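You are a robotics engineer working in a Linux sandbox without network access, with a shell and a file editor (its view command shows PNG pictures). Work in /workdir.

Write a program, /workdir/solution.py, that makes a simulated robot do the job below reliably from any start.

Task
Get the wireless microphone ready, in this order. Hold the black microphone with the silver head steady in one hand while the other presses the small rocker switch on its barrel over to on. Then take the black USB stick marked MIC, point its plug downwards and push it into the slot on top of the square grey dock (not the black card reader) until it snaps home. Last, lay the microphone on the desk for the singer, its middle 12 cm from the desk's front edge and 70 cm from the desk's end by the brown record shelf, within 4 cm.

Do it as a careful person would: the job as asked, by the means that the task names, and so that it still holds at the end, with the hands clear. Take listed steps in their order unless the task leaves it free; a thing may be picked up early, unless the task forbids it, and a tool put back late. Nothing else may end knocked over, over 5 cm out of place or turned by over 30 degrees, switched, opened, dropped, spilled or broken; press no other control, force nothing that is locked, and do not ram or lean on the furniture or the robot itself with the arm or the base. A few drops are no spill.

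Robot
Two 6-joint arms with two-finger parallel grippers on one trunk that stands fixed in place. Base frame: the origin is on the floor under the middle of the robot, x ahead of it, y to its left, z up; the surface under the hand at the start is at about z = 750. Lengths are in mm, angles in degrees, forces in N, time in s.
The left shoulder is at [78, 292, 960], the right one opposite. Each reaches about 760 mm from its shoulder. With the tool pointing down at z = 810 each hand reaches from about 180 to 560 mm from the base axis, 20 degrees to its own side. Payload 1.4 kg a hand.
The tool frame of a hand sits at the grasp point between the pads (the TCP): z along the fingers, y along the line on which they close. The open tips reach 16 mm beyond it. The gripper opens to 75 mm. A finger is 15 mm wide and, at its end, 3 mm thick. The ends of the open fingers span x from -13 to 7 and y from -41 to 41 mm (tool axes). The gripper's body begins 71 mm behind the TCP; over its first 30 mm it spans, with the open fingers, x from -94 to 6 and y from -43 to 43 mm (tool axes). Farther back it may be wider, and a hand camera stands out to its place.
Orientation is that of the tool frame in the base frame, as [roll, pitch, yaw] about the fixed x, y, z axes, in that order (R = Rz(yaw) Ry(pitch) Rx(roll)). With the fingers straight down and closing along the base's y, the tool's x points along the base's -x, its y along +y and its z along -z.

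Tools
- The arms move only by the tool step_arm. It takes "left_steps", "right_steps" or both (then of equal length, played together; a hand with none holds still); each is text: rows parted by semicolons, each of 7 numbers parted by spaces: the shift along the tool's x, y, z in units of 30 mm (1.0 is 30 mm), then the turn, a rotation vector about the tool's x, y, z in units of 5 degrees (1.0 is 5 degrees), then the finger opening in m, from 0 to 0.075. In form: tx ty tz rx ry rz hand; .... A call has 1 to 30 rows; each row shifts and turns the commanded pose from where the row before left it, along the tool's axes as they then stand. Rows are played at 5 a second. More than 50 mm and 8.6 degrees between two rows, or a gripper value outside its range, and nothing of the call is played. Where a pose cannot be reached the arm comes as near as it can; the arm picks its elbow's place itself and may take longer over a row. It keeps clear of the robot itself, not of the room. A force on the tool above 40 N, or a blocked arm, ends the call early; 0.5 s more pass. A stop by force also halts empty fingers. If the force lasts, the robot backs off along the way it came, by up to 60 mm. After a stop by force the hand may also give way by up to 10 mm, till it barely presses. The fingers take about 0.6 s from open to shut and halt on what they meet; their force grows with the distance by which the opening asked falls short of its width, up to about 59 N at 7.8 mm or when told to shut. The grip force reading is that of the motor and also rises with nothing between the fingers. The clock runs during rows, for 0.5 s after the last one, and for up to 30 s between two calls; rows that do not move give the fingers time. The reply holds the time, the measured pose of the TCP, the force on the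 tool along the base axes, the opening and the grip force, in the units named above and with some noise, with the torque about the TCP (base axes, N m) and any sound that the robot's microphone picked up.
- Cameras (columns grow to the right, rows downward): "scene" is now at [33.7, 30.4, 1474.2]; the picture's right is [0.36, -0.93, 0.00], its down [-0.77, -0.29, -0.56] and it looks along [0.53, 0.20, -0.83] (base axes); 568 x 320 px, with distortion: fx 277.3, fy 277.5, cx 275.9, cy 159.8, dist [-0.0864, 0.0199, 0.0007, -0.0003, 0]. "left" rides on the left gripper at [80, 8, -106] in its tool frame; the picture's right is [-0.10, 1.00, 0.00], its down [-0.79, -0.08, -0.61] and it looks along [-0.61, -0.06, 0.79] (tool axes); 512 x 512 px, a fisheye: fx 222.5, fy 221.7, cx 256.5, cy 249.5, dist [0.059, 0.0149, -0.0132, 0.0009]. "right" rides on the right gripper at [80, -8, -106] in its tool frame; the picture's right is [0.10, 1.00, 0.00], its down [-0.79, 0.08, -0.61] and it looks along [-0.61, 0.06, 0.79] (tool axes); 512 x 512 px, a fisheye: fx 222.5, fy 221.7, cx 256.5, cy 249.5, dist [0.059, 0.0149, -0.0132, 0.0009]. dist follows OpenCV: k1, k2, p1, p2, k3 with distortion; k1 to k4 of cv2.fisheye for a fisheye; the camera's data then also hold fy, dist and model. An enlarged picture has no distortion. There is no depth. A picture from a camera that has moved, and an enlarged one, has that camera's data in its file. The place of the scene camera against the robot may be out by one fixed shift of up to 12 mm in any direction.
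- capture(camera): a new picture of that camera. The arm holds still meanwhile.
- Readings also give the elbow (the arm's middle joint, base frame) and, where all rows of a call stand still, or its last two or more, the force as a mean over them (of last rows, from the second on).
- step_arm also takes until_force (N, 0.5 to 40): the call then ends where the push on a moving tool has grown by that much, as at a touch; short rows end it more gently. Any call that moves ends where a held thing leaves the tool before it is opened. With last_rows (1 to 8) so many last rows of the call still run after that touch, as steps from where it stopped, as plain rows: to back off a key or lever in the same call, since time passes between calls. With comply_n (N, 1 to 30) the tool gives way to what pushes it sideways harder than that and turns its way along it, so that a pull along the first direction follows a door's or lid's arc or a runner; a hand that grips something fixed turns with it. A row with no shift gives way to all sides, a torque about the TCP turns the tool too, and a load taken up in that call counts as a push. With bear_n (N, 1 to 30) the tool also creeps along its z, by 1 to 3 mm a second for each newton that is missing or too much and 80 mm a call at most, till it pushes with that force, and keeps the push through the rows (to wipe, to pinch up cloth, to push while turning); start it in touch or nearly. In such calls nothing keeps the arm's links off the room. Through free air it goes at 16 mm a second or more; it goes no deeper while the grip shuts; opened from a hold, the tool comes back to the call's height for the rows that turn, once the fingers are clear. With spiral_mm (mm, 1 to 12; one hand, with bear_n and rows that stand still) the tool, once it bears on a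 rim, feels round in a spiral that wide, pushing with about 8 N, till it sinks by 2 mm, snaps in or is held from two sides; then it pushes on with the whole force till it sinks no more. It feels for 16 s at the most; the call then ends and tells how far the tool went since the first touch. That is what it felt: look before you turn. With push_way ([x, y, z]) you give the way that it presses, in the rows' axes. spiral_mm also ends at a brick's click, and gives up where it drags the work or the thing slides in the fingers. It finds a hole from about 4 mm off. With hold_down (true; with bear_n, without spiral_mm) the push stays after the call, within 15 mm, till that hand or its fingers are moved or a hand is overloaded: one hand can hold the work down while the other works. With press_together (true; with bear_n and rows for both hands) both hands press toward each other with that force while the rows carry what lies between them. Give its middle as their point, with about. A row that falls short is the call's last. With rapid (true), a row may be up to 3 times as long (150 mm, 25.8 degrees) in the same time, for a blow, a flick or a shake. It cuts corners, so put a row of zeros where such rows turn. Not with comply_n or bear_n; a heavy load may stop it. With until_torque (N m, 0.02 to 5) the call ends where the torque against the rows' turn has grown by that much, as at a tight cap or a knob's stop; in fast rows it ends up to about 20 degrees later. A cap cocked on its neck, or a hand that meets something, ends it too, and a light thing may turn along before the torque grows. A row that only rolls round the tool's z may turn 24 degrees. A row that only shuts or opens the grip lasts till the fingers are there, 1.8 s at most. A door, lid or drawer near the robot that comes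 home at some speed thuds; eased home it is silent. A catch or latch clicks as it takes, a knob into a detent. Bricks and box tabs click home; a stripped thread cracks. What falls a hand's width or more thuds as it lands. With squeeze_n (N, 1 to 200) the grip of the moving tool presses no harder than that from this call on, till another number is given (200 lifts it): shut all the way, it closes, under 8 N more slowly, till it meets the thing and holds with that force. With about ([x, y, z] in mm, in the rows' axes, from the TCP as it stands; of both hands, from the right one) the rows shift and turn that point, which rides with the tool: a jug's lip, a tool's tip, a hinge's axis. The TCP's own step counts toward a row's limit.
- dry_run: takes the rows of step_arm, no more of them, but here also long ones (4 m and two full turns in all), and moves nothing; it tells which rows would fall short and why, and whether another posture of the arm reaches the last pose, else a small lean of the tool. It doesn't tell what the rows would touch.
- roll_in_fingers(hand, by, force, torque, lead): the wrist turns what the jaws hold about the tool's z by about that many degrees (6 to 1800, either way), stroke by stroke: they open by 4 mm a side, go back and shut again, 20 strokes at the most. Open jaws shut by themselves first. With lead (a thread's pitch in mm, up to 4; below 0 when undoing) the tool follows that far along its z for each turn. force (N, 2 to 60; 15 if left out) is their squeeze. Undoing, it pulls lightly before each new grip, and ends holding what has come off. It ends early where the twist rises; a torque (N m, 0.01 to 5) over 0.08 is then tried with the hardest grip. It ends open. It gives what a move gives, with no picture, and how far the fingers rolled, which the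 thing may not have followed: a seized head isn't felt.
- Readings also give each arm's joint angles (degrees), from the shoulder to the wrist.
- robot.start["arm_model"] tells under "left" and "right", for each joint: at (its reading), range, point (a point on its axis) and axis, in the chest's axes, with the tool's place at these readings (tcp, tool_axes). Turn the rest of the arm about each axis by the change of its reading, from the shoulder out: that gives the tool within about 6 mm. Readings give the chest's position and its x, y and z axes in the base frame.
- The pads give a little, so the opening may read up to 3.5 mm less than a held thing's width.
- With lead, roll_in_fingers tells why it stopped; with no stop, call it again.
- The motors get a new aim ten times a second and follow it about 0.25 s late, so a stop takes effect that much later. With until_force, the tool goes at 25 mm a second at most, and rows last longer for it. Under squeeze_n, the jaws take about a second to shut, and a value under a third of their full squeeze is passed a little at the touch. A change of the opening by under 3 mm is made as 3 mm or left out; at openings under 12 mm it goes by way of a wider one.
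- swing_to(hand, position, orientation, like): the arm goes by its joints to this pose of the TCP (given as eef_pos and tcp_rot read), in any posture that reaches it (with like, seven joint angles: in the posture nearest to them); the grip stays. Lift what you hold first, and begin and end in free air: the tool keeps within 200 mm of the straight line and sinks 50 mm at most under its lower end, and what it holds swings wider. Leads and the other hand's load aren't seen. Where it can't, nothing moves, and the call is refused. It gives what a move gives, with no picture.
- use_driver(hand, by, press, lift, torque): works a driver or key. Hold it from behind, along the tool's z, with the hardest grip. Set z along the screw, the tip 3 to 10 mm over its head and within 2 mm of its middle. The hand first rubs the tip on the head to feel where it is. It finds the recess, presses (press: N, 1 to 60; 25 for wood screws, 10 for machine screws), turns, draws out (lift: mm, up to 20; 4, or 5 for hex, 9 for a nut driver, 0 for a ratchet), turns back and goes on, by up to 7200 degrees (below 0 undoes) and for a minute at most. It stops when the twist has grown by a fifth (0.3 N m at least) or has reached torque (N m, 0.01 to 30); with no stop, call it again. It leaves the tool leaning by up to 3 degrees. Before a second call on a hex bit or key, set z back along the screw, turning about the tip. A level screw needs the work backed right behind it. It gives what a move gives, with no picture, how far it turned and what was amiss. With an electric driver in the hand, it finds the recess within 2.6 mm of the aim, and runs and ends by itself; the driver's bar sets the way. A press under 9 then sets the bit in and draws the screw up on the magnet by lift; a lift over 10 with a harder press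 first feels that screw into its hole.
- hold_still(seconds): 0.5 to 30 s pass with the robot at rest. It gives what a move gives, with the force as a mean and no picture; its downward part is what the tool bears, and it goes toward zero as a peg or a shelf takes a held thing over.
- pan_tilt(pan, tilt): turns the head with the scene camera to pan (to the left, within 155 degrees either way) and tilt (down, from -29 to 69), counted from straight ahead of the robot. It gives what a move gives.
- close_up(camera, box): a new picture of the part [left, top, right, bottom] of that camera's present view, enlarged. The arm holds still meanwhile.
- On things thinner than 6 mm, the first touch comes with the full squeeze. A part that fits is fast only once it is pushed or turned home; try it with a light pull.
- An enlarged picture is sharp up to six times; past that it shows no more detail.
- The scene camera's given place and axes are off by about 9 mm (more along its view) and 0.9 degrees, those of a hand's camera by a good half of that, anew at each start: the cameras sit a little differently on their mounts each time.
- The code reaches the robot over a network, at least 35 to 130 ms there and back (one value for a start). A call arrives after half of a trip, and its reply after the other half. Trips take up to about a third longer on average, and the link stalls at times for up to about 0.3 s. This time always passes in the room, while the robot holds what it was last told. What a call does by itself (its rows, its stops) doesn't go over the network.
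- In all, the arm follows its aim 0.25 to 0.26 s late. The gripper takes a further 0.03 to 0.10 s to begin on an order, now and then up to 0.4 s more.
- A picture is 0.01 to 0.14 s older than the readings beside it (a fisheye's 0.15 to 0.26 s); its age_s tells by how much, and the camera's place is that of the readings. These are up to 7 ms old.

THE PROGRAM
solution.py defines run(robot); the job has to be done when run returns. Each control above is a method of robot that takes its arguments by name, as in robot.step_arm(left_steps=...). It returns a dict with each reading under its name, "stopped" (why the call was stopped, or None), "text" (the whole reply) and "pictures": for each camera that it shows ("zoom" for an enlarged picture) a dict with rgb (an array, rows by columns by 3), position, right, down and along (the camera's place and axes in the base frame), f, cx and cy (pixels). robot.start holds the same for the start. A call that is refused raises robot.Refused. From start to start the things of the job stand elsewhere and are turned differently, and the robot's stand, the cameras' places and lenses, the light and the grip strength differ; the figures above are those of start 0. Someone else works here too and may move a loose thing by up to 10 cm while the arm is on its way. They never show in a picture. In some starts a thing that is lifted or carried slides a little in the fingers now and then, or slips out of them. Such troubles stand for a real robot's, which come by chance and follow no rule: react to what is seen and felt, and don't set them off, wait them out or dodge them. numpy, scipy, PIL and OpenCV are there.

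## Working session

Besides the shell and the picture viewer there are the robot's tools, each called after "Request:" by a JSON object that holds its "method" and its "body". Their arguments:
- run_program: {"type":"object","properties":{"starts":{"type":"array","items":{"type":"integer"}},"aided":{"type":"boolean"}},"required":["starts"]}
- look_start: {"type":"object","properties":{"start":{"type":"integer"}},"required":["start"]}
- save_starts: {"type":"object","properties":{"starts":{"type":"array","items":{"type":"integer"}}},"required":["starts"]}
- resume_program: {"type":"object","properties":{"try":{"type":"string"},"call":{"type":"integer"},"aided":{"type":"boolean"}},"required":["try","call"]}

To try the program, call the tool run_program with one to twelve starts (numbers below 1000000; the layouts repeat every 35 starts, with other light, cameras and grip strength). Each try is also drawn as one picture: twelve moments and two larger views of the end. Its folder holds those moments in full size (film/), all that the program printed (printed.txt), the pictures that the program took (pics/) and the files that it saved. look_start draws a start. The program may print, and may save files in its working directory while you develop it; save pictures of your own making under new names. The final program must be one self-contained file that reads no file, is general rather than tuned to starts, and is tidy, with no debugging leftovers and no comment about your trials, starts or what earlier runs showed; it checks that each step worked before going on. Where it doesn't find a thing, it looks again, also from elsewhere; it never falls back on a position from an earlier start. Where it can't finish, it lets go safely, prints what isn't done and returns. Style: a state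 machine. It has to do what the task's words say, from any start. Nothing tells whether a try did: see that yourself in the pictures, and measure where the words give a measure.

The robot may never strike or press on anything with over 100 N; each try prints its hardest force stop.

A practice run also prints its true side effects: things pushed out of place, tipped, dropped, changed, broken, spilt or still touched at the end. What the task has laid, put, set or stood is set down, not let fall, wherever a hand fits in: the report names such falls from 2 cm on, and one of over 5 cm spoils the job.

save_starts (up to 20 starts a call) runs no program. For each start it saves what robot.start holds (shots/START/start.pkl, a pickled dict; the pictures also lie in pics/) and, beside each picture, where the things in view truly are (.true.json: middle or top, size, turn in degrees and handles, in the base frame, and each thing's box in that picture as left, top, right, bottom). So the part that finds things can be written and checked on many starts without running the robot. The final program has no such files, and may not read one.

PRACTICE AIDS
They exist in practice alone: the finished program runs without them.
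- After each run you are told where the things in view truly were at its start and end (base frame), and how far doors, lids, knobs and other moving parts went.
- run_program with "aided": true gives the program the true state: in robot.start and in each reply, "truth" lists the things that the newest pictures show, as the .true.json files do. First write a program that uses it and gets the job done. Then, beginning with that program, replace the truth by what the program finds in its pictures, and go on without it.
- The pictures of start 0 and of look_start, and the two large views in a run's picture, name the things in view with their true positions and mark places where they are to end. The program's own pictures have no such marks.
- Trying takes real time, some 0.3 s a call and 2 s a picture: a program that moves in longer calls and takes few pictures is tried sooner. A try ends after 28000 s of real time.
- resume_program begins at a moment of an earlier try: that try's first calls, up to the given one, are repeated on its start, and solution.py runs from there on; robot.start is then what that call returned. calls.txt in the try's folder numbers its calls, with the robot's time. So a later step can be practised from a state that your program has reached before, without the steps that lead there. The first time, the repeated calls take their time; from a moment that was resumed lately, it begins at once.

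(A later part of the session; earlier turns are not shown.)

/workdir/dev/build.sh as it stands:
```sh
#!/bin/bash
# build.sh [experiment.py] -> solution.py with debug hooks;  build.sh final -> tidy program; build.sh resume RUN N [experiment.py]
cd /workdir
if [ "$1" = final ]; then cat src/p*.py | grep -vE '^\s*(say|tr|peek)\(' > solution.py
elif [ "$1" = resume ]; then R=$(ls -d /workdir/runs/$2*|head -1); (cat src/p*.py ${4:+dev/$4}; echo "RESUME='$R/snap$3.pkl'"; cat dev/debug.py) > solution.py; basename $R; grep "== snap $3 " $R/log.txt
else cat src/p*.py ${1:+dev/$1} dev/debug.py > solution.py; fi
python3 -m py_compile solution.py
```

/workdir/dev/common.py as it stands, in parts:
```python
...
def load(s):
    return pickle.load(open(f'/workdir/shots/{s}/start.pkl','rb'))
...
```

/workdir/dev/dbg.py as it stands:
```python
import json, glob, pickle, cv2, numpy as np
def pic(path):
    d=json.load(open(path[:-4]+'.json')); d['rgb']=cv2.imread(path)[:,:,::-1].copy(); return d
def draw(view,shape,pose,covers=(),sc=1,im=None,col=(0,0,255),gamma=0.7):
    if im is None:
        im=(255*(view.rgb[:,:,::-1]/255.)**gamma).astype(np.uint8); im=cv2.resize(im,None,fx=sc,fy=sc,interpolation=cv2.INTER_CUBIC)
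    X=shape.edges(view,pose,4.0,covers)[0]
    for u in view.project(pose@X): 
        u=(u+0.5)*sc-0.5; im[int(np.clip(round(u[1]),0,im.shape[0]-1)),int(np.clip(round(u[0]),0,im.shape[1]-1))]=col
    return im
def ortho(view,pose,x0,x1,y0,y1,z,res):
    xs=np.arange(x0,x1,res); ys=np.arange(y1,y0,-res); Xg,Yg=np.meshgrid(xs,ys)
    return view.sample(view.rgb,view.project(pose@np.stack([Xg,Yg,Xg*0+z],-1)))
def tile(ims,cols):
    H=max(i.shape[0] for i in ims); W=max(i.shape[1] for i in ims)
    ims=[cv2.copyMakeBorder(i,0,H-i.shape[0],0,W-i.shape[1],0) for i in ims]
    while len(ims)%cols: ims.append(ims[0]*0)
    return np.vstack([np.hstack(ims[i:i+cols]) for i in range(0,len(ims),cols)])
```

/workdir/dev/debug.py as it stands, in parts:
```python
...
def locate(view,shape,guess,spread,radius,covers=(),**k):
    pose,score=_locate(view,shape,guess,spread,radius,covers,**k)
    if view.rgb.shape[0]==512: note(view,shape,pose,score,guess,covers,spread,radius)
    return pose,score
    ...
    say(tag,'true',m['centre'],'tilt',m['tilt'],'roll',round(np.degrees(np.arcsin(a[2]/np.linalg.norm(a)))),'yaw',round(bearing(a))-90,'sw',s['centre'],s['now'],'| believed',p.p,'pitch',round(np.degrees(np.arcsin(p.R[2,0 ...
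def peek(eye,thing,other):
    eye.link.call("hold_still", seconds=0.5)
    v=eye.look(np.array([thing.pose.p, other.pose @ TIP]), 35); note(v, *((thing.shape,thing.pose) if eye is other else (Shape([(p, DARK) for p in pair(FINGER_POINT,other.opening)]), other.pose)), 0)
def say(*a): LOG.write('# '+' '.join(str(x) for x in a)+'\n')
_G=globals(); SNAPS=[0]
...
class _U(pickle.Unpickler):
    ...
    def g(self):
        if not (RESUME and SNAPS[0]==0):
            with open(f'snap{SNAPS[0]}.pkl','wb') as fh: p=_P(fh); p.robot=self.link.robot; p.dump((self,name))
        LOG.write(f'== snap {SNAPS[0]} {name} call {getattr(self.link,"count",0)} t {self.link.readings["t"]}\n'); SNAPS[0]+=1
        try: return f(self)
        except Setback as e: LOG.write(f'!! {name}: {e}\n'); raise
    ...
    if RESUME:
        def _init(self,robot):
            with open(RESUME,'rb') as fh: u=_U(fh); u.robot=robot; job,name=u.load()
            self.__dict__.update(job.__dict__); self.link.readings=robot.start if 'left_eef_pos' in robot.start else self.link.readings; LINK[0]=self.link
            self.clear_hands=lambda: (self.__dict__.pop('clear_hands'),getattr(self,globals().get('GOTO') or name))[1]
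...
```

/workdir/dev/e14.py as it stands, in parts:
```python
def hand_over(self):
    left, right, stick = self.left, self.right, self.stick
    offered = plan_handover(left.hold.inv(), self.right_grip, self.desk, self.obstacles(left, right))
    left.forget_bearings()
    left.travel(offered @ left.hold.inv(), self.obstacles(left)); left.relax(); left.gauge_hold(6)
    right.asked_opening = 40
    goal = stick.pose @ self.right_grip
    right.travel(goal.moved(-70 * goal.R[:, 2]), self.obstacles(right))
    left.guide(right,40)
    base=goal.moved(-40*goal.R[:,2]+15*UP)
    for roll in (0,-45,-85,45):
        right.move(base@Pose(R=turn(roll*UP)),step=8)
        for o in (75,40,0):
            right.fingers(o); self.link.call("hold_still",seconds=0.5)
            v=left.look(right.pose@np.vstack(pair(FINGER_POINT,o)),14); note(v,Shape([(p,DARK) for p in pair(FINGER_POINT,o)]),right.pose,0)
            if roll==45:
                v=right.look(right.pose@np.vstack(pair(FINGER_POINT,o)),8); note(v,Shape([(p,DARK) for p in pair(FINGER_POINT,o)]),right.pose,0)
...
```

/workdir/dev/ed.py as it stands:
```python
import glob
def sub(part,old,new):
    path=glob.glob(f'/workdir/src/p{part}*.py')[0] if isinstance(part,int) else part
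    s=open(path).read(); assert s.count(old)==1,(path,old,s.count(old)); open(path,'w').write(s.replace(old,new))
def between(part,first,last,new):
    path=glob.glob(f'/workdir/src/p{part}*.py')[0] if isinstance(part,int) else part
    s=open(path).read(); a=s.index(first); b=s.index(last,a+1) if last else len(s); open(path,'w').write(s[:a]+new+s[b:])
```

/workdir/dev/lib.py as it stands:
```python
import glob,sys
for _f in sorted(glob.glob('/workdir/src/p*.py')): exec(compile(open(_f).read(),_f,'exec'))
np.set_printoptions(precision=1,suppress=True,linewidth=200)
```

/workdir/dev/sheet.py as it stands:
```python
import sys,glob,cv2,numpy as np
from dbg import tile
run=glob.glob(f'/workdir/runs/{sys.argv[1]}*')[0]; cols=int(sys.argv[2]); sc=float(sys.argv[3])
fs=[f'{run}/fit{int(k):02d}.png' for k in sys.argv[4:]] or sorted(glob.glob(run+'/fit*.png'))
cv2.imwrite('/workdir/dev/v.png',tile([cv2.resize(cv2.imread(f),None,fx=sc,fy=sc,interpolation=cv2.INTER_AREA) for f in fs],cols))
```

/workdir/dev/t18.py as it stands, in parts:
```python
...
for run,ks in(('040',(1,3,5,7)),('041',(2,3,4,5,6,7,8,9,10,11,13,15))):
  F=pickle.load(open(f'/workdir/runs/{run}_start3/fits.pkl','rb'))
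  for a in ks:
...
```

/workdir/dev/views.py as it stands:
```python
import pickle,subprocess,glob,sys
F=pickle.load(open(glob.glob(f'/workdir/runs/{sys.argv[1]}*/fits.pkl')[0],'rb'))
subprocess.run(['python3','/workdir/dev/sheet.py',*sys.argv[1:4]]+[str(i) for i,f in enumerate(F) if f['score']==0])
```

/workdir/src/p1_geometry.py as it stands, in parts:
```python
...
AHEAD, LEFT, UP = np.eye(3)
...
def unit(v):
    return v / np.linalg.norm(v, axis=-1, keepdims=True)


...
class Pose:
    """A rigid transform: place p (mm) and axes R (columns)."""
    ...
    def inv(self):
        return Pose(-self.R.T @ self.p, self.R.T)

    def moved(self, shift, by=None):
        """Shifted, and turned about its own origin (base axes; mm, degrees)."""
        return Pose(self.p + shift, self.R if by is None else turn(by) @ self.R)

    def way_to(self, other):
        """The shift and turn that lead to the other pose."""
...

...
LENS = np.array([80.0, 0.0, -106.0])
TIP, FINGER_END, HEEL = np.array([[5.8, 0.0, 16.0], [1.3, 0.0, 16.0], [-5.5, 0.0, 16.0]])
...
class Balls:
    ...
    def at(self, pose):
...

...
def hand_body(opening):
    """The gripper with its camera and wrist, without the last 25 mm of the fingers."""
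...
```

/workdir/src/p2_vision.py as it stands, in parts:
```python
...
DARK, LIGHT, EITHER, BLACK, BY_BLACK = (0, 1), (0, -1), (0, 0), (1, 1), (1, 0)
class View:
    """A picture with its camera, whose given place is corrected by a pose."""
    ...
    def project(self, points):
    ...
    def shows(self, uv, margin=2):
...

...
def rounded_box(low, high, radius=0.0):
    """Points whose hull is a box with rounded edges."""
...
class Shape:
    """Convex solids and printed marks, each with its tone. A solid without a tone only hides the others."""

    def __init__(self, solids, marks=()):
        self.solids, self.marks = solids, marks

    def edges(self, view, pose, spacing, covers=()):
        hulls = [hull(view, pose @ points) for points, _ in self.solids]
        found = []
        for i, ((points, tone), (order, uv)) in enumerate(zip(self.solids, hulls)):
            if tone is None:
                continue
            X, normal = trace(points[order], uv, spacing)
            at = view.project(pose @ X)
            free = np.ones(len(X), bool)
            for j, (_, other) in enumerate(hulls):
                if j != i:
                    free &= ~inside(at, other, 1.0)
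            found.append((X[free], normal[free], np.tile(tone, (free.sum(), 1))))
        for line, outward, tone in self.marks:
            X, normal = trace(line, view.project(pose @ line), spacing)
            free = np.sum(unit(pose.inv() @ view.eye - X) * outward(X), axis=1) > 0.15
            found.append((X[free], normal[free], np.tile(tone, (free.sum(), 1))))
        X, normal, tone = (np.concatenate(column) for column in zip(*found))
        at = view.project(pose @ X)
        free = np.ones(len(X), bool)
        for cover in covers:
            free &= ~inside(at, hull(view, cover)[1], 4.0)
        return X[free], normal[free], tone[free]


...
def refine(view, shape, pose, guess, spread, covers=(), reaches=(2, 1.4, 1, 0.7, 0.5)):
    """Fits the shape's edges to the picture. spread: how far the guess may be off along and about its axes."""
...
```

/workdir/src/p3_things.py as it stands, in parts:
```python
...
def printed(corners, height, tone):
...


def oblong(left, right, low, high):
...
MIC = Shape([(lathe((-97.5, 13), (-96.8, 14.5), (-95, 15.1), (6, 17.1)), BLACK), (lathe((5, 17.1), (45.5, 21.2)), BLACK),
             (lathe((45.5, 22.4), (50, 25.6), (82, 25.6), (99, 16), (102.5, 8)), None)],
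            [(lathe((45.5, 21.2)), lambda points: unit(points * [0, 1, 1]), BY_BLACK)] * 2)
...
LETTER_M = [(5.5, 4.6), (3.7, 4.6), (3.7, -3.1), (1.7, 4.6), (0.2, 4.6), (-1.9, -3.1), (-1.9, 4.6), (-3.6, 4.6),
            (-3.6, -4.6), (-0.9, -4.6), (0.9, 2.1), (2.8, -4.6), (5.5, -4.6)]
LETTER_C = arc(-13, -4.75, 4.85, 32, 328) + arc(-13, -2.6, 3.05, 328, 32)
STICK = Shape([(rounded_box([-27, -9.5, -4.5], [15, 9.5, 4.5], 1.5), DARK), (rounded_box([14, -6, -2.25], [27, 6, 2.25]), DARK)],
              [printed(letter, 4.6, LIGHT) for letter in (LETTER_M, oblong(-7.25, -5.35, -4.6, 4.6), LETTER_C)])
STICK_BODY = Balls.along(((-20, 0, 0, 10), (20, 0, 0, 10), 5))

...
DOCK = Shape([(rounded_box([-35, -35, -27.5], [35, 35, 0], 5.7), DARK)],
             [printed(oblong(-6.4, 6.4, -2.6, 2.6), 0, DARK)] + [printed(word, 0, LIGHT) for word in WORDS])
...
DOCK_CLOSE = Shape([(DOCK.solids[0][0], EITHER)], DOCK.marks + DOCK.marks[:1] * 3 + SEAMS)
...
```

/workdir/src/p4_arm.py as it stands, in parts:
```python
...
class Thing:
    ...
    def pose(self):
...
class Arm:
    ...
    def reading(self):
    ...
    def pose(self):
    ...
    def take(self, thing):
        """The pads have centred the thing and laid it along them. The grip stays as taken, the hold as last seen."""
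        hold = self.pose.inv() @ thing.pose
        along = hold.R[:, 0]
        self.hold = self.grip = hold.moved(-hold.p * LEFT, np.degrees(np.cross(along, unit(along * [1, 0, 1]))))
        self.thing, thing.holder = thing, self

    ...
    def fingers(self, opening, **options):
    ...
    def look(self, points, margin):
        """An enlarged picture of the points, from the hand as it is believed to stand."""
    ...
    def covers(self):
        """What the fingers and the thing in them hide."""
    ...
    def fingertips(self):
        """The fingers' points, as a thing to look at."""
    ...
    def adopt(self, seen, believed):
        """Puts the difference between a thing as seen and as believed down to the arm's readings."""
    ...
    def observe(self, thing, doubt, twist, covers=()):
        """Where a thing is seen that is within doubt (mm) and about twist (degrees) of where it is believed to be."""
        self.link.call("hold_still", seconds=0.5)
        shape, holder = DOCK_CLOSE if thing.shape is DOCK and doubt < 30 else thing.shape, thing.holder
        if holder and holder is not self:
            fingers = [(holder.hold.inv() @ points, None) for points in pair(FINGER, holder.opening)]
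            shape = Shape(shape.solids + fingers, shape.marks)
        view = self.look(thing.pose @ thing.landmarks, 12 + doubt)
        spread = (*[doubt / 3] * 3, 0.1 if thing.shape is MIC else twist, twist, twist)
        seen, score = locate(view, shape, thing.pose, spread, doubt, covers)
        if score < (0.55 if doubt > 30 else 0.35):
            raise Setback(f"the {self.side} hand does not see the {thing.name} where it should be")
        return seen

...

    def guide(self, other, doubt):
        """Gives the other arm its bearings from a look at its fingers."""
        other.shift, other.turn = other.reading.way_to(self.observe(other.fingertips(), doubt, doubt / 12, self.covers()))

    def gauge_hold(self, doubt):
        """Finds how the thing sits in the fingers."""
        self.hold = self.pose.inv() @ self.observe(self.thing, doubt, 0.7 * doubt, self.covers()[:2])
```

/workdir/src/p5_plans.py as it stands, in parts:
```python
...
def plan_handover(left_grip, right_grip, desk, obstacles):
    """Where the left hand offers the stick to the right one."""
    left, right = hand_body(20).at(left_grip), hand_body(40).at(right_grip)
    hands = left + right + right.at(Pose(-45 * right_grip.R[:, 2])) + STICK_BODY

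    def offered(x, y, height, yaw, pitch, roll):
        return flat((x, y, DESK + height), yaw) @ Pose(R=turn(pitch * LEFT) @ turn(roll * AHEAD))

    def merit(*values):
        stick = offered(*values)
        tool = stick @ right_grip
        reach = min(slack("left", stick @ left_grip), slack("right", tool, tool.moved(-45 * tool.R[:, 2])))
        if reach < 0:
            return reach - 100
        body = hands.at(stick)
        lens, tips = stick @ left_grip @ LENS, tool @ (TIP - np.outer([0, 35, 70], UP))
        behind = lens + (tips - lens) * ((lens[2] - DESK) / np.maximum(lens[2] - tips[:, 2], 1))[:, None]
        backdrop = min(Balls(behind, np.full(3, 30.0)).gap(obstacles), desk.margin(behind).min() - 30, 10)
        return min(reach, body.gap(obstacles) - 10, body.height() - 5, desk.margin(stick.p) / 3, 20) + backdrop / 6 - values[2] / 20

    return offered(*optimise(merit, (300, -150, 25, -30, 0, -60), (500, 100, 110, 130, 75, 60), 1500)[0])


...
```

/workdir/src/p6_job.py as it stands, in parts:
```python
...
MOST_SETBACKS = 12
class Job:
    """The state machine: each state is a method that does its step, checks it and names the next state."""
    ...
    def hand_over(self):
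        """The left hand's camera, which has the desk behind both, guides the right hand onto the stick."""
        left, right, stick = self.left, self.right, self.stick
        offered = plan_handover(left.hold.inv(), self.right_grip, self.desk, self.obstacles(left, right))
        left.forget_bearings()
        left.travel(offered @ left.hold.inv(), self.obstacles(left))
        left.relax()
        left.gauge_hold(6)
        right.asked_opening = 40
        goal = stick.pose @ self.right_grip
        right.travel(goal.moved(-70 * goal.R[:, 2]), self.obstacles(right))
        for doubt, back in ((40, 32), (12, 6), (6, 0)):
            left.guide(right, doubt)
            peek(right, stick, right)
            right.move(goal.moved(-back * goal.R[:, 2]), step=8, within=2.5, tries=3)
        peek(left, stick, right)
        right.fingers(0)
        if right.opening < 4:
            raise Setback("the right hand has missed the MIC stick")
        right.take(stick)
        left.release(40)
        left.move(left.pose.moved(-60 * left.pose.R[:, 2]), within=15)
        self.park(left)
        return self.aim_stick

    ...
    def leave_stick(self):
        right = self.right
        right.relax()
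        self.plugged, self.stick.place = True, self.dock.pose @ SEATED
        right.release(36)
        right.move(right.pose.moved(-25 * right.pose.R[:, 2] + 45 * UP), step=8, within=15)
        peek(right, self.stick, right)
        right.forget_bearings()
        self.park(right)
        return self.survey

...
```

```bash
cd /workdir/dev && cat > /tmp/ed1.py <<'EOF'
from ed import *
sub(3,"STICK_BODY = ","STICK_OUTLINE = Shape([(points, EITHER) for points, _ in STICK.solids])\nSTICK_BODY = ")
between(4,'    def guide(self','    def gauge_hold','''    def guide(self, other, doubt):
        """Gives the other arm its bearings against the stick in this hand. This camera has the desk behind the other's
        fingers; the other camera, which has this dark hand behind the stick, only settles their distance."""
        other.shift, other.turn = other.reading.way_to(self.observe(other.fingertips(), doubt, doubt / 12, self.covers()))
        stick, line = self.thing.pose, unit(other.pose @ TIP - self.pose @ LENS)
        view = other.look(stick @ self.thing.landmarks, 22)
        guesses = [stick.moved(depth * line) for depth in range(-16, 17, 2)]
        fits = [refine(view, STICK_OUTLINE, guess, guess, [2] * 6, other.covers()) for guess in guesses]
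        seen, score = max(fits, key=lambda fit: fit[1])
        peek(view, STICK_OUTLINE, seen, score, stick)
        if score > 0.7:
            other.shift += line * (line @ (stick.p - seen.p))

''')
sub(6,'''        right.asked_opening = 40
        goal = stick.pose @ self.right_grip''','''        right.asked_opening = 54
        goal = stick.pose @ self.right_grip''')
sub(6,"            peek(right, stick, right)\n","")
sub(6,"        peek(left, stick, right)\n","")
sub(6,"        peek(right, self.stick, right)\n","")
sub(5,"hand_body(40).at(right_grip)","hand_body(54).at(right_grip)")
between('/workdir/dev/debug.py','def peek(','def say(','peek=note\n')
sub('/workdir/dev/debug.py',"        def _init(self,robot):","        def _init(self,robot):")
EOF
PYTHONPATH=. python3 /tmp/ed1.py; cat > e13.py <<'EOF'
def recover(self): return None
Job.recover=recover
def survey(self): return None
Job.survey=survey
EOF
./build.sh resume 039 10 e13.py
```

```text
039_start3
== snap 10 hand_over call 125 t 207.1
```

Request:
{"method": "resume_program", "body": {"try": "039_start3", "call": 125, "aided": true}}

```text
start 3: the program ran to its end; ended at 445 s after 180 calls; force stops 0; side effects: receiver is still touched; picture: runs/042_start3/film.png
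truly, at the start (base frame, mm): wireless microphone middle [522.0, 101.0, 772.0], turned -135.0 degrees; usb dock middle [522.0, -137.0, 764.0], turned -49.0 degrees; microphone receiver middle [410.0, -14.0, 754.0], turned -135.0 degrees; pitch wheel middle [382.0, -403.0, 790.0], turned to -0.0 degrees (shut -40.0, open 40.0); modulation wheel middle [361.0, -425.0, 790.0], turned to -0.0 degrees (shut 0.0, open 80.0); volume slider middle [338.0, -447.0, 813.0], slid to 22.0 (shut 0.0, open 44.0); reader cord middle [560.0, -50.0, 754.0]; usb stick middle [545.0, -240.0, 754.0], turned -65.0 degrees; octave down button middle [425.0, -445.0, 807.0], slid to -0.0 (shut 0.0, open 2.0); first octave c key middle [322.0, -477.0, 799.0], turned to -0.0 degrees (shut 0.0, open 3.0)
truly, at the end (base frame, mm): wireless microphone middle [529.0, 103.0, 772.0], turned -138.0 degrees; microphone switch middle [524.0, 126.0, 788.0], turned to 10.0 degrees (shut -10.0, open 10.0); usb dock middle [523.0, -137.0, 764.0], turned -49.0 degrees; microphone receiver middle [520.0, -142.0, 813.0], turned -46.0 degrees; usb stick middle [545.0, -240.0, 754.0], turned -65.0 degrees; reader cord middle [561.0, -50.0, 754.0]; usb stick middle [585.0, -259.0, 754.0], turned -57.0 degrees; usb stick middle [582.0, -306.0, 754.0], turned -35.0 degrees; card reader middle [623.0, 14.0, 763.0], turned -135.0 degrees; usb stick middle [561.0, -351.0, 754.0], turned -73.0 degrees; pitch wheel middle [382.0, -403.0, 790.0], turned to -0.0 degrees (shut -40.0, open 40.0); octave down button middle [425.0, -445.0, 807.0], slid to -0.0 (shut 0.0, open 2.0); memory card middle [776.0, -11.0, 751.0], turned -125.0 degrees; modulation wheel middle [361.0, -425.0, 790.0], turned to -0.0 degrees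 (shut 0.0, open 80.0); tape eject key middle [819.0, -247.0, 792.0], slid to -0.0 (shut 0.0, open 2.0); tape stop key middle [839.0, -228.0, 792.0], slid to -0.0 (shut 0.0, open 2.0)
truly, parts that move: pitch wheel turns from -40 (shut) to 40 (open) degrees: -0 at the start, -0 to -0 on the way, -0 at the end; modulation wheel turns from 0 (shut) to 80 (open) degrees: -0 at the start, -0 to -0 on the way, -0 at the end; volume slider slides from 0 (shut) to 44 (open) mm: 22 at the start, 22 to 22 on the way, 22 at the end; octave down button slides from 0 (shut) to 2 (open) mm: -0 at the start, -0 to -0 on the way, -0 at the end; first octave c key turns from 0 (shut) to 3 (open) degrees: -0 at the start, -0 to -0 on the way, -0 at the end; microphone switch turns from -10 (shut) to 10 (open) degrees: 10 at the start, 10 to 10 on the way, 10 at the end; first octave f key turns from 0 (shut) to 3 (open) degrees: -0 at the start, -0 to -0 on the way, -0 at the end; first octave g key turns from 0 (shut) to 3 (open) degrees: -0 at the start, -0 to -0 on the way, -0 at the end
withdraw_plug: the plug does not go into the slot
done: switch the microphone on
NOT done: plug the MIC stick into the dock
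NOT done: lay the microphone at the singer's place
```

```bash
cd /workdir && cut -c1-170 runs/042_start3/log.txt | head -90; cd dev; python3 sheet.py 042 5 0.6 1 2 3 4 5 6 7 8 9 10
```

```text
== snap 0 hand_over call 125 t 207.1
   T receiver [404, -52, 810] yaw -26.0 tilt 35
126 212.6 l n21  [403.7, -43.0, 810.3] [179.9, -52.3, -115.4] F[-0.9, -0.6, 0.4] o17.7/52.1 
127 213.8 l n3  [403.2, -42.6, 811.1] [179.7, -52.2, -115.5] F[-3.1, 1.4, 0.8] o17.7/52.1 
   fit 0 stick 0.97 [-0.6 -3.3 -1.8] [ 2.5 -1.6 -0.3]
130 221.6 r n27  [358.3, -134.3, 839.5] [179.1, 65.1, -117.1] F[1.6, -0.5, 2.2] o54.5/0.0 
   fit 1 other 1.00 [-8.3 -4.4  2.8] [ 0.2  0.5 -0.1]
   fit 2 other 0.76 [ 4.9 12.1  9. ] [ 0.1 -0.3  0.3]
134 226.8 r n10  [386.5, -88.3, 831.3] [179.9, 65.3, -115.8] F[-2.2, -1.8, 2.1] o54.5/0.0 
135 228.0 r n3  [390.1, -87.3, 835.2] [-176.6, 65.8, -112.7] F[-0.1, -0.8, -2.4] o54.5/0.1 
   fit 3 other 0.87 [ 5.  10.8  7.1] [-0.6  0.   0.3]
   fit 4 other 0.83 [2.  5.4 8.4] [-0.4 -0.1  0. ]
139 231.6 r n5  [396.0, -71.9, 822.7] [-178.8, 65.8, -115.2] F[-1.8, -2.2, 1.7] o54.5/0.0 
140 232.8 r n3  [399.1, -71.4, 828.8] [-177.1, 66.5, -113.8] F[0.2, -0.3, -3.1] o54.5/0.1 
141 234.1 r n3  [398.1, -71.9, 825.3] [-178.1, 66.2, -114.7] F[-1.2, -0.7, 2.6] o54.5/0.1 
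   fit 5 other 0.46 [2.3 6.2 0.8] [-0.1  0.   0.1]
   fit 6 other 0.84 [1.  2.2 0.8] [-0.9  0.2 -0.1]
145 237.6 r n3  [397.2, -72.0, 822.6] [-178.5, 66.1, -115.0] F[0.5, 0.6, 3.7] o54.5/0.1 
146 239.4 r n5  [398.3, -72.3, 822.1] [-178.7, 66.3, -115.5] F[0.2, -0.1, 0.4] o17.9/52.2 
147 241.2 l n5  [404.1, -42.5, 811.1] [180.0, -52.2, -115.7] F[-4.1, 1.4, 1.2] o39.8/0.0 
148 243.2 l n7  [424.4, 0.2, 846.7] [179.9, -52.3, -115.6] F[3.4, -0.9, -2.7] o39.8/0.1 
149 248.9 l n25  [251.4, 470.0, 1029.6] [-180.0, 0.0, 180.0] F[4.4, 1.8, 2.3] o39.8/0.1 
== snap 1 aim_stick call 149 t 248.9
   fit 7 stick 0.56 [ 1.5  3.2 -1.4] [ 4.2 -2.1 -2.8]
   T receiver [532, -127, 866] yaw -51.0 tilt 6
152 255.3 r n21  [528.6, -134.7, 890.2] [178.6, 25.4, -138.2] F[-5.5, -0.5, -0.7] o17.9/52.2 
   fit 8 dock 0.84 [ -7.  -11.8  -9.6] [-2.2  0.2  3.7]
   T receiver [525, -135, 828] yaw -47.0 tilt 7
155 259.8 r n7  [522.0, -142.7, 853.0] [179.9, 23.9, -134.3] F[-0.9, 0.5, 1.1] o17.9/51.5 
   fit 9 other 0.83 [-1.5 -0.3  0.4] [ 1.1 -1.  -0. ]
   fit 10 stick 0.40 [2.5 2.4 4.7] [ 4.8 -5.6 -0.1]
== snap 2 enter_slot call 159 t 263.2
# corners [ 1. -1.  0.] [-1.  1.  0.] [-1. -1.  0.]
   T receiver [519, -143, 806] yaw -45.0 tilt 15
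160 266.1 r n8  [517.8, -156.2, 828.0] [164.4, 31.5, -140.4] F[1.6, -0.1, 3.6] o17.9/51.9 
   fit 11 stick 0.41 [-0.2  0.2 -0.4] [ 1.  -1.2 -0.4]
   fit 12 other 0.69 [0.6 1.3 0.7] [ 0.7 -0.9 -0.1]
# seen [-3.2  1.9  8.3]
165 271.5 r n6  [517.4, -154.5, 827.4] [164.1, 31.3, -140.4] F[0.8, -1.2, 6.9] o17.9/51.9 
# plug [-4.8  2.4  7.6] [14.  14.1 -0. ] [ 0.2  5.1 -0.1]
   fit 13 other 0.70 [-0.7  1.6 -0.3] [-0.1 -0.8 -0.2]
# seen [-3.1  1.9  7.9]
168 275.8 r n5  [517.2, -155.9, 828.0] [164.5, 32.0, -140.6] F[3.5, -0.3, 0.9] o17.9/52.3 
# plug [-1.7  1.4  8.7] [14.1 14.3 -0.2] [1.6 3.3 0.3]
   fit 14 other 0.71 [ 0.6 -1.2  0.6] [ 0.  -0.2 -0.2]
# seen [-3.   1.7  8.1]
171 279.5 r n5  [517.3, -156.9, 828.0] [164.7, 32.4, -140.5] F[5.3, 0.4, 1.9] o17.9/51.8 
# plug [-2.   1.4  8.2] [14.3 14.2  0. ] [ 1.3  4.5 -0.3]
   fit 15 other 0.71 [ 0.5 -0.7 -0.3] [-0.1 -0.  -0.2]
# seen [-2.9  1.5  8.5]
174 283.1 r n5  [517.2, -157.1, 828.0] [164.8, 32.4, -140.4] F[3.8, 0.6, 1.1] o17.9/51.8 
# plug [-2.8  1.3  8.5] [14.3 14.2  0.3] [0.9 5.1 0. ]
   fit 16 other 0.71 [-0.1 -0.2  0.1] [ 0.1 -0.1  0. ]
# seen [-2.9  1.6  8.4]
177 286.8 r n5  [517.1, -157.3, 828.0] [164.8, 32.5, -140.5] F[4.2, 1.1, 0.8] o17.9/51.3 
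# plug [-2.7  1.5  8.4] [14.3 14.2  0.2] [ 1.1  5.4 -0. ]
   fit 17 other 0.70 [ 0.2 -0.1 -0.1] [-0.1  0.  -0.1]
# seen [-2.9  1.4  8.5]
== snap 3 withdraw_plug call 179 t 287.9
180 290.3 r n4  [516.6, -158.0, 829.5] [164.8, 32.6, -140.4] F[3.4, -0.6, -2.5] o17.9/52.7 
   fit 18 other 0.71 [0.1 0.4 0.8] [0.1 0.6 0.4]
== snap 4 enter_slot call 182 t 291.4
# corners [ 1. -1.  0.] [-1. -1.  0.]
183 293.7 r n3  [517.6, -155.5, 831.0] [164.6, 32.0, -140.3] F[-4.5, 0.0, 0.4] o17.9/51.7 
   fit 19 stick 0.36 [ 0.  -0.1  0. ] [-0.1 -0.1 -0.2]
   fit 20 other 0.68 [-1.4  1.9 -0.3] [-0.1 -0.5 -0.1]
# seen [-1.6  2.1 10.7]
188 298.7 r n4  [516.1, -153.7, 827.9] [164.6, 31.9, -140.3] F[-0.3, -1.3, 2.6] o17.9/52.1 
   fit 21 other 0.70 [ 0.4  1.  -1.2] [0.1 0.3 0.1]
# seen [-3.4  1.   8.9]
191 302.7 r n6  [516.2, -153.9, 827.3] [164.3, 31.8, -140.7] F[-1.5, -0.9, 6.8] o17.9/51.7 
# plug [-3.3  0.9  8.3] [13.9 14.2 -0.4] [1.4 2.3 0.7]
   fit 22 other 0.71 [-0.2 -0.8  0.2] [ 0.  -0.1 -0. ]
# seen [-3.8  1.7  8. ]
194 306.3 r n5  [516.6, -155.3, 827.6] [164.5, 32.1, -140.4] F[3.4, 0.1, 5.0] o17.9/51.7 
# plug [-2.4  1.2  8.4] [14.1 14.1 -0.1] [1.7 3.1 0.5]
   fit 23 other 0.71 [ 0.5 -0.9 -0.5] [-0.1  0.2 -0.1]
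# seen [-3.5  1.3  8.9]
197 310.0 r n5  [517.3, -156.3, 827.6] [164.4, 32.1, -140.4] F[-5.5, -0.3, 2.7] o17.9/52.7 
# plug [-2.3  1.2  8.9] [14.3 14.1  0.1] [1.  3.9 0.9]
   fit 24 other 0.72 [ 0.5 -1.3  0.5] [-0.1 -0.2 -0.2]
# seen [-3.6  1.6  8.5]
200 313.7 r n5  [517.2, -156.6, 827.6] [164.2, 32.2, -140.4] F[-0.5, 0.8, 2.9] o17.9/51.6 
# plug [-3.6  1.4  8.5] [14.3 14.5  0.3] [0.7 5.1 0.4]
   fit 25 other 0.73 [ 0.   0.1 -0.3] [ 0.1 -0.1 -0. ]
# seen [-3.6  1.4  8.7]
203 317.4 r n5  [517.2, -156.6, 827.6] [164.2, 32.2, -140.5] F[1.9, -0.2, 3.7] o17.9/51.9 
# plug [-3.5  1.4  8.7] [14.1 14.5  0.2] [0.8 5.1 0.7]
   fit 26 other 0.71 [-0.2 -0.2  0.3] [ 0.  -0.3 -0.1]
# seen [-3.6  1.7  8.4]
```

View /workdir/dev/v.png

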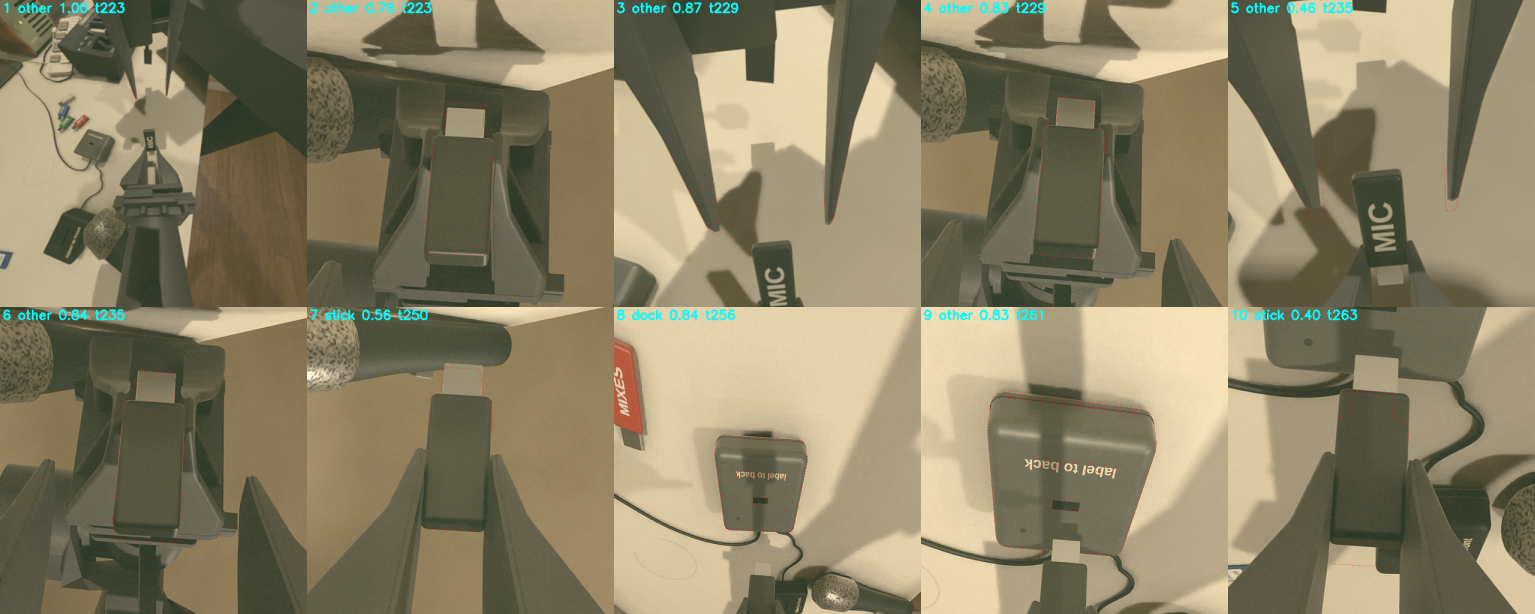

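```bash
cd /workdir/dev && cat > /tmp/ed1.py <<'EOF'
from ed import *
sub(2,'''    """Convex solids and printed marks, each with its tone. A solid without a tone only hides the others."""''','''    """Convex solids and printed marks, each with its tone. A solid hides the outlines of those after it and of those with
    its own tone; one without a tone hides all."""''')
sub(2,'''                if j != i:
''','''                if j < i or j > i and self.solids[j][1] in (None, tone):
''')
between(3,"STICK = Shape","STICK_BODY = ",'''STICK_CASE, STICK_PLUG = rounded_box([-27, -9.5, -4.5], [15, 9.5, 4.5], 1.5), rounded_box([14, -6, -2.25], [27, 6, 2.25])
STICK = Shape([(STICK_CASE, DARK), (STICK_PLUG, EITHER)],
              [printed(letter, 4.6, LIGHT) for letter in (LETTER_M, oblong(-7.25, -5.35, -4.6, 4.6), LETTER_C)])
STICK_ON_DARK = Shape([(STICK_CASE, EITHER), (STICK_PLUG, LIGHT)])
''')
between(4,"        guesses = [stick.moved(depth * line)","    def gauge_hold",'''        guesses = [stick.moved(depth * line) for depth in range(-20, 21, 2)]
        fits = [refine(view, STICK_ON_DARK, guess, guess, [2] * 6, other.covers()) for guess in guesses]
        seen, _ = max(fits, key=lambda fit: fit[1])
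        seen, score = refine(view, STICK_ON_DARK, seen, seen, [4] * 6, other.covers())
        peek(view, STICK_ON_DARK, seen, score, stick)
        if score > 0.7:
            other.adopt(seen, stick)

''')
sub(4,"only settles their distance.","then finds the stick near that line.")
EOF
PYTHONPATH=. python3 /tmp/ed1.py; cat > t22.py <<'EOF'
from lib import *
from dbg import tile
import pickle
P=lambda t:Pose(*t)
F=pickle.load(open(glob.glob(f'/workdir/runs/{sys.argv[1]}*')[0]+'/fits.pkl','rb')); ims=[]
for a in map(int,sys.argv[2:]):
    f=F[a]; v=View(f['pic']); g=P(f['guess']); sh={'stick':STICK,'mic':MIC,'dock':DOCK,'other':DOCK_CLOSE}[f['name']]
    p,s=locate(v,sh,g,f['spread'],f['radius'],f['covers']); print(a,round(f['score'],2),round(s,2),g.R.T@g.way_to(p)[0],g.R.T@g.way_to(p)[1])
    im=(255*(v.rgb[:,:,::-1]/255.)**0.6).astype(np.uint8)
    for u in v.project(p@sh.edges(v,p,3.0,f['covers'])[0]):
        if v.shows(u): im[int(round(u[1])),int(round(u[0]))]=(0,0,255)
    ims.append(im)
cv2.imwrite('v.png',tile(ims,3))
EOF
python3 t22.py 042 7 10 11
```

```text
7 0.56 0.97 [5.2 0.  5.5] [-1.1  1.9 -0. ]
10 0.4 0.81 [ 1.3 -0.2  1.5] [-0.   4.6  1.4]
11 0.41 0.37 [ 0.4  0.2 -0.2] [-0.  -1.6  0.1]
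```

View /workdir/dev/v.png

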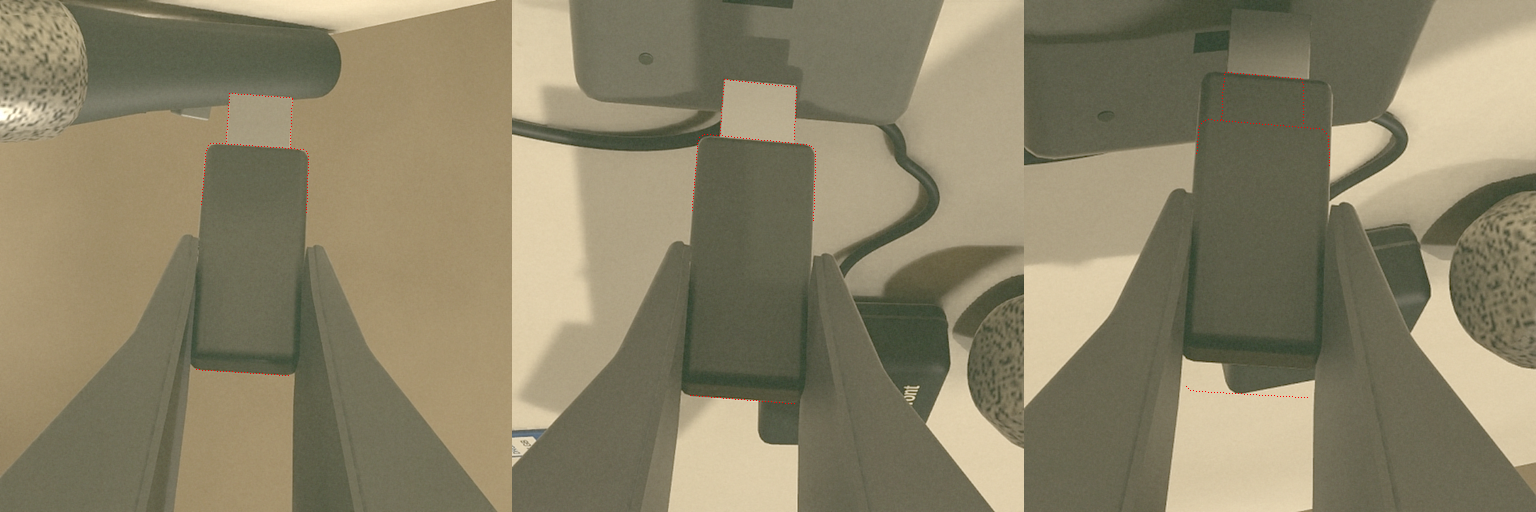

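```bash
cd /workdir/dev && cat > /tmp/ed1.py <<'EOF'
from ed import *
sub(4,'''        along = hold.R[:, 0]
        self.hold = self.grip = hold.moved(-hold.p * LEFT, np.degrees(np.cross(along, unit(along * [1, 0, 1]))))
''','''        axis, kept = (hold.R[:, 0], AHEAD + UP) if thing.shape is MIC else (hold.R[:, np.abs(hold.R[1]).argmax()], LEFT)
        self.hold = self.grip = hold.moved(-hold.p * LEFT, np.degrees(np.cross(axis, unit(axis * kept))))
''')
sub(4,"centred the thing and laid it along them.","centred the thing and squared it to them.")
between(4,"        spread = (*[doubt / 3] * 3, 0.1","        if score < (0.55",'''        twists = twist * np.array([0.05 if thing.shape is MIC else 1, 1, 1])
        seen, score = locate(view, shape, thing.pose, (*[doubt / 3] * 3, *twists), doubt, covers)
        if score < 0.65 and doubt < 30:
            farther, fit = locate(view, shape, thing.pose, (*[doubt / 3 + 4] * 3, *(2 * twists)), doubt + 12, covers)
            seen, score = (farther, fit) if fit > score + 0.15 else (seen, score)
''')
between(4,'''        """Finds how the thing sits in the fingers."""''',None,'''        """Finds how the thing sits in the fingers, between which it can slide and pivot."""
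        twist = 0.4 + 0.7 * doubt * np.abs(self.hold.R[1])
        self.hold = self.pose.inv() @ self.observe(self.thing, doubt, twist, self.covers()[:2])
''')
EOF
PYTHONPATH=. python3 /tmp/ed1.py; ./build.sh resume 039 10 e13.py
```

```text
039_start3
== snap 10 hand_over call 125 t 207.1
```

Request:
{"method": "resume_program", "body": {"try": "039_start3", "call": 125, "aided": true}}

```text
start 3: the program ran to its end; ended at 317 s after 70 calls; force stops 0; side effects: none; picture: runs/043_start3/film.png
truly, at the start (base frame, mm): wireless microphone middle [522.0, 101.0, 772.0], turned -135.0 degrees; usb dock middle [522.0, -137.0, 764.0], turned -49.0 degrees; microphone receiver middle [410.0, -14.0, 754.0], turned -135.0 degrees; pitch wheel middle [382.0, -403.0, 790.0], turned to -0.0 degrees (shut -40.0, open 40.0); modulation wheel middle [361.0, -425.0, 790.0], turned to -0.0 degrees (shut 0.0, open 80.0); volume slider middle [338.0, -447.0, 813.0], slid to 22.0 (shut 0.0, open 44.0); reader cord middle [560.0, -50.0, 754.0]; usb stick middle [545.0, -240.0, 754.0], turned -65.0 degrees; octave down button middle [425.0, -445.0, 807.0], slid to -0.0 (shut 0.0, open 2.0); first octave c key middle [322.0, -477.0, 799.0], turned to -0.0 degrees (shut 0.0, open 3.0)
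truly, at the end (base frame, mm): wireless microphone middle [529.0, 103.0, 772.0], turned -138.0 degrees; microphone switch middle [524.0, 126.0, 788.0], turned to 10.0 degrees (shut -10.0, open 10.0); usb dock middle [523.0, -139.0, 764.0], turned -48.0 degrees; first octave f key middle [272.0, -528.0, 799.0], turned to -0.0 degrees (shut 0.0, open 3.0); first octave g key middle [255.0, -547.0, 799.0], turned to -0.0 degrees (shut 0.0, open 3.0); first octave e key middle [286.0, -515.0, 799.0], turned to -0.0 degrees (shut 0.0, open 3.0); first octave a key middle [237.0, -566.0, 799.0], turned to -0.0 degrees (shut 0.0, open 3.0); first octave f sharp key middle [289.0, -559.0, 804.0], turned to -0.0 degrees (shut 0.0, open 3.0); first octave d key middle [305.0, -497.0, 799.0], turned to -0.0 degrees (shut 0.0, open 3.0); first octave g sharp key middle [270.0, -579.0, 804.0], turned to -0.0 degrees (shut 0.0, open 3.0); first octave d sharp key middle [318.0, -529.0, 804.0], turned to -0.0 degrees (shut 0.0, open 3.0); first octave b key middle [219.0, -584.0, 799.0], turned to -0.0 degrees (shut 0.0, open 3.0); volume slider middle [338.0, -447.0, 813.0], slid to 22.0 (shut 0.0, open 44.0); first octave a sharp key middle [251.0, -599.0, 804.0], turned to -0.0 degrees (shut 0.0, open 3.0); first octave c key middle [322.0, -477.0, 799.0], turned to -0.0 degrees (shut 0.0, open 3.0); first octave c sharp key middle [338.0, -508.0, 804.0], turned to -0.0 degrees (shut 0.0, open 3.0)
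truly, parts that move: pitch wheel turns from -40 (shut) to 40 (open) degrees: -0 at the start, -0 to -0 on the way, -0 at the end; modulation wheel turns from 0 (shut) to 80 (open) degrees: -0 at the start, -0 to -0 on the way, -0 at the end; volume slider slides from 0 (shut) to 44 (open) mm: 22 at the start, 22 to 22 on the way, 22 at the end; octave down button slides from 0 (shut) to 2 (open) mm: -0 at the start, -0 to -0 on the way, -0 at the end; first octave c key turns from 0 (shut) to 3 (open) degrees: -0 at the start, -0 to -0 on the way, -0 at the end; microphone switch turns from -10 (shut) to 10 (open) degrees: 10 at the start, 10 to 10 on the way, 10 at the end; first octave f key turns from 0 (shut) to 3 (open) degrees: -0 at the start, -0 to -0 on the way, -0 at the end; first octave g key turns from 0 (shut) to 3 (open) degrees: -0 at the start, -0 to -0 on the way, -0 at the end
done: switch the microphone on
done: plug the MIC stick into the dock
NOT done: lay the microphone at the singer's place
```

```bash
cd /workdir && grep -vE '^[0-9]+ [0-9.]+ [lr] n.*[0-9] $' runs/043_start3/log.txt | cut -c1-170 | head -90
```

```text
== snap 0 hand_over call 125 t 207.1
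   T receiver [405, -52, 812] yaw -26.0 tilt 35
   fit 0 stick 0.97 [-0.6 -3.3 -1.6] [ 2.5 -1.5 -0.2]
   fit 1 other 1.00 [-8.2 -4.5  2.6] [ 0.2  0.5 -0.1]
   fit 2 other 0.89 [ 3.9 10.7 11.2] [-2.3  0.1  1.4]
   fit 3 other 0.44 [-1.2  3.3 -3.2] [-0.6 -0.8 -0.2]
   fit 4 other 0.93 [ 4.6 10.3 13.8] [-3.7  0.5  0.2]
   fit 5 other 0.83 [3.3 7.9 8.4] [-3.1  0.7 -0.1]
   fit 6 other 0.22 [-2.5  3.4  0.2] [-0. -0.  0.]
   fit 7 other 0.70 [ 3.7 10.1  8.9] [-0.4 -0.4 -0.2]
   fit 8 other 0.78 [3.1 7.5 8.5] [ 0.1 -0.4 -0.7]
== snap 1 aim_stick call 149 t 249.3
   fit 9 stick 0.98 [1.  1.8 0.2] [-1.   0.4 -0. ]
   T receiver [529, -121, 867] yaw -51.0 tilt 1
   fit 10 dock 0.89 [ -8.4 -16.8  -8.9] [-0.5 -0.   2.3]
   T receiver [522, -139, 831] yaw -49.0 tilt 0
   fit 11 other 0.79 [-1.8  0.3  1.2] [ 1.  -1.4  0.2]
   fit 12 stick 0.96 [-0.7 -0.   0.7] [ 0.  -0.1  0. ]
== snap 2 enter_slot call 159 t 263.2
# corners [1. 1. 0.] [-1.  1.  0.] [ 1. -1.  0.] [-1. -1.  0.]
   T receiver [524, -139, 813] yaw -51.0 tilt 18
   fit 13 stick 0.60 [ 0.1 -0.1 -0.4] [ 0.1 -0.2 -0. ]
   fit 14 stick 0.61 [ 0.3  0.1 -0.7] [-0.1  0.1  0.1]
   fit 15 other 0.80 [-0.2  1.6 -1.7] [ 1.1 -0.2  0.2]
# seen [-3.  -5.1  9. ]
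   fit 16 other 0.77 [-0.2  0.3 -0.5] [ 0.4 -0.2 -0.1]
# seen [-3.4 -3.1  5.7]
   T receiver [524, -138, 805] yaw -50.0 tilt 18
# plug [-4.7 -3.1  1.1] [-14.1  14.    0.2] [0.7 5.3 1.6]
   fit 17 other 0.79 [-0.  -0.4  0.8] [-0.4  0.4  0.1]
# seen [-4.7 -2.8  0.5]
# plug [-3.7 -2.8  0.6] [-14.9  14.9  -0.1] [0.4 5.4 0.7]
   fit 18 other 0.78 [ 0.4 -0.8 -0.4] [-0.1  0.1 -0. ]
# seen [-4.6 -2.6  1. ]
# plug [-3.4 -1.4  1. ] [-15.   15.2   0.2] [-0.1  6.1  1.1]
   fit 19 other 0.77 [ 0.1  0.2 -0.1] [0.1 0.  0. ]
# seen [-3.3 -1.6  1.1]
# plug [-2.2 -0.8  0.7] [-15.3  15.3   0. ] [-0.2  6.   1.3]
   fit 20 other 0.77 [ 0.1 -0.   0.2] [0. 0. 0.]
# seen [-2.2 -0.8  0.5]
   T receiver [532, -138, 801] yaw -51.0 tilt 20
# plug [ 0.4  1.9 -2.7] [-15.1  15.1  -0. ] [-0.4  6.   1.1]
   fit 21 other 0.76 [ 1.5  0.5 -0.7] [ 0.1 -0.6  0.5]
# seen [-0.1  0.4 -2.1]
== snap 3 straighten call 182 t 290.4
# plug [-1.3  1.7 -3.4] [-9.5  9.7 -0.2] [-1.5  5.5  1.7]
# plug [-0.   0.7 -6.3] [-4.9  4.7 -0.2] [-1.5  5.5  1.7]
   T receiver [523, -139, 795] yaw -48.0 tilt 3
# plug [-0.2  0.8 -8.3] [-0.1 -0.3  0.3] [-1.5  5.5  1.7]
# plug [ 0.5  0.1 -8.9] [ 0.1 -0.2 -0.3] [-1.5  5.5  1.7]
   fit 22 other 0.80 [-0.5 -1.3  1.4] [-1.   0.1  0.2]
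# upright [ -0.2   1.4 -10.3]
== snap 4 push_home call 188 t 298.7
# plug [ -0.5   1.6 -10.9] [-0.1 -0.1  0.1] [-1.1  6.2  0.1]
190 305.2 r n11  [520.8, -142.1, 813.2] [-177.6, 31.6, -134.0] F[-1.8, -1.4, 3.4] o18.2/52.1 ['heard: snap']
# plug [ -1.1   2.  -12. ] [ 0.1  0.1 -0.2] [-1.1  6.2  0.1]
# plug [ -1.3   2.3 -11.9] [-0.  -0.1  0. ] [-1.1  6.2  0.1]
== snap 5 leave_stick call 191 t 306.4
== snap 6 survey call 195 t 317.3
```

```bash
cd /workdir/dev
echo "MOST_SETBACKS=2" > few.py; ./build.sh few.py
```

```text
(no output)
```

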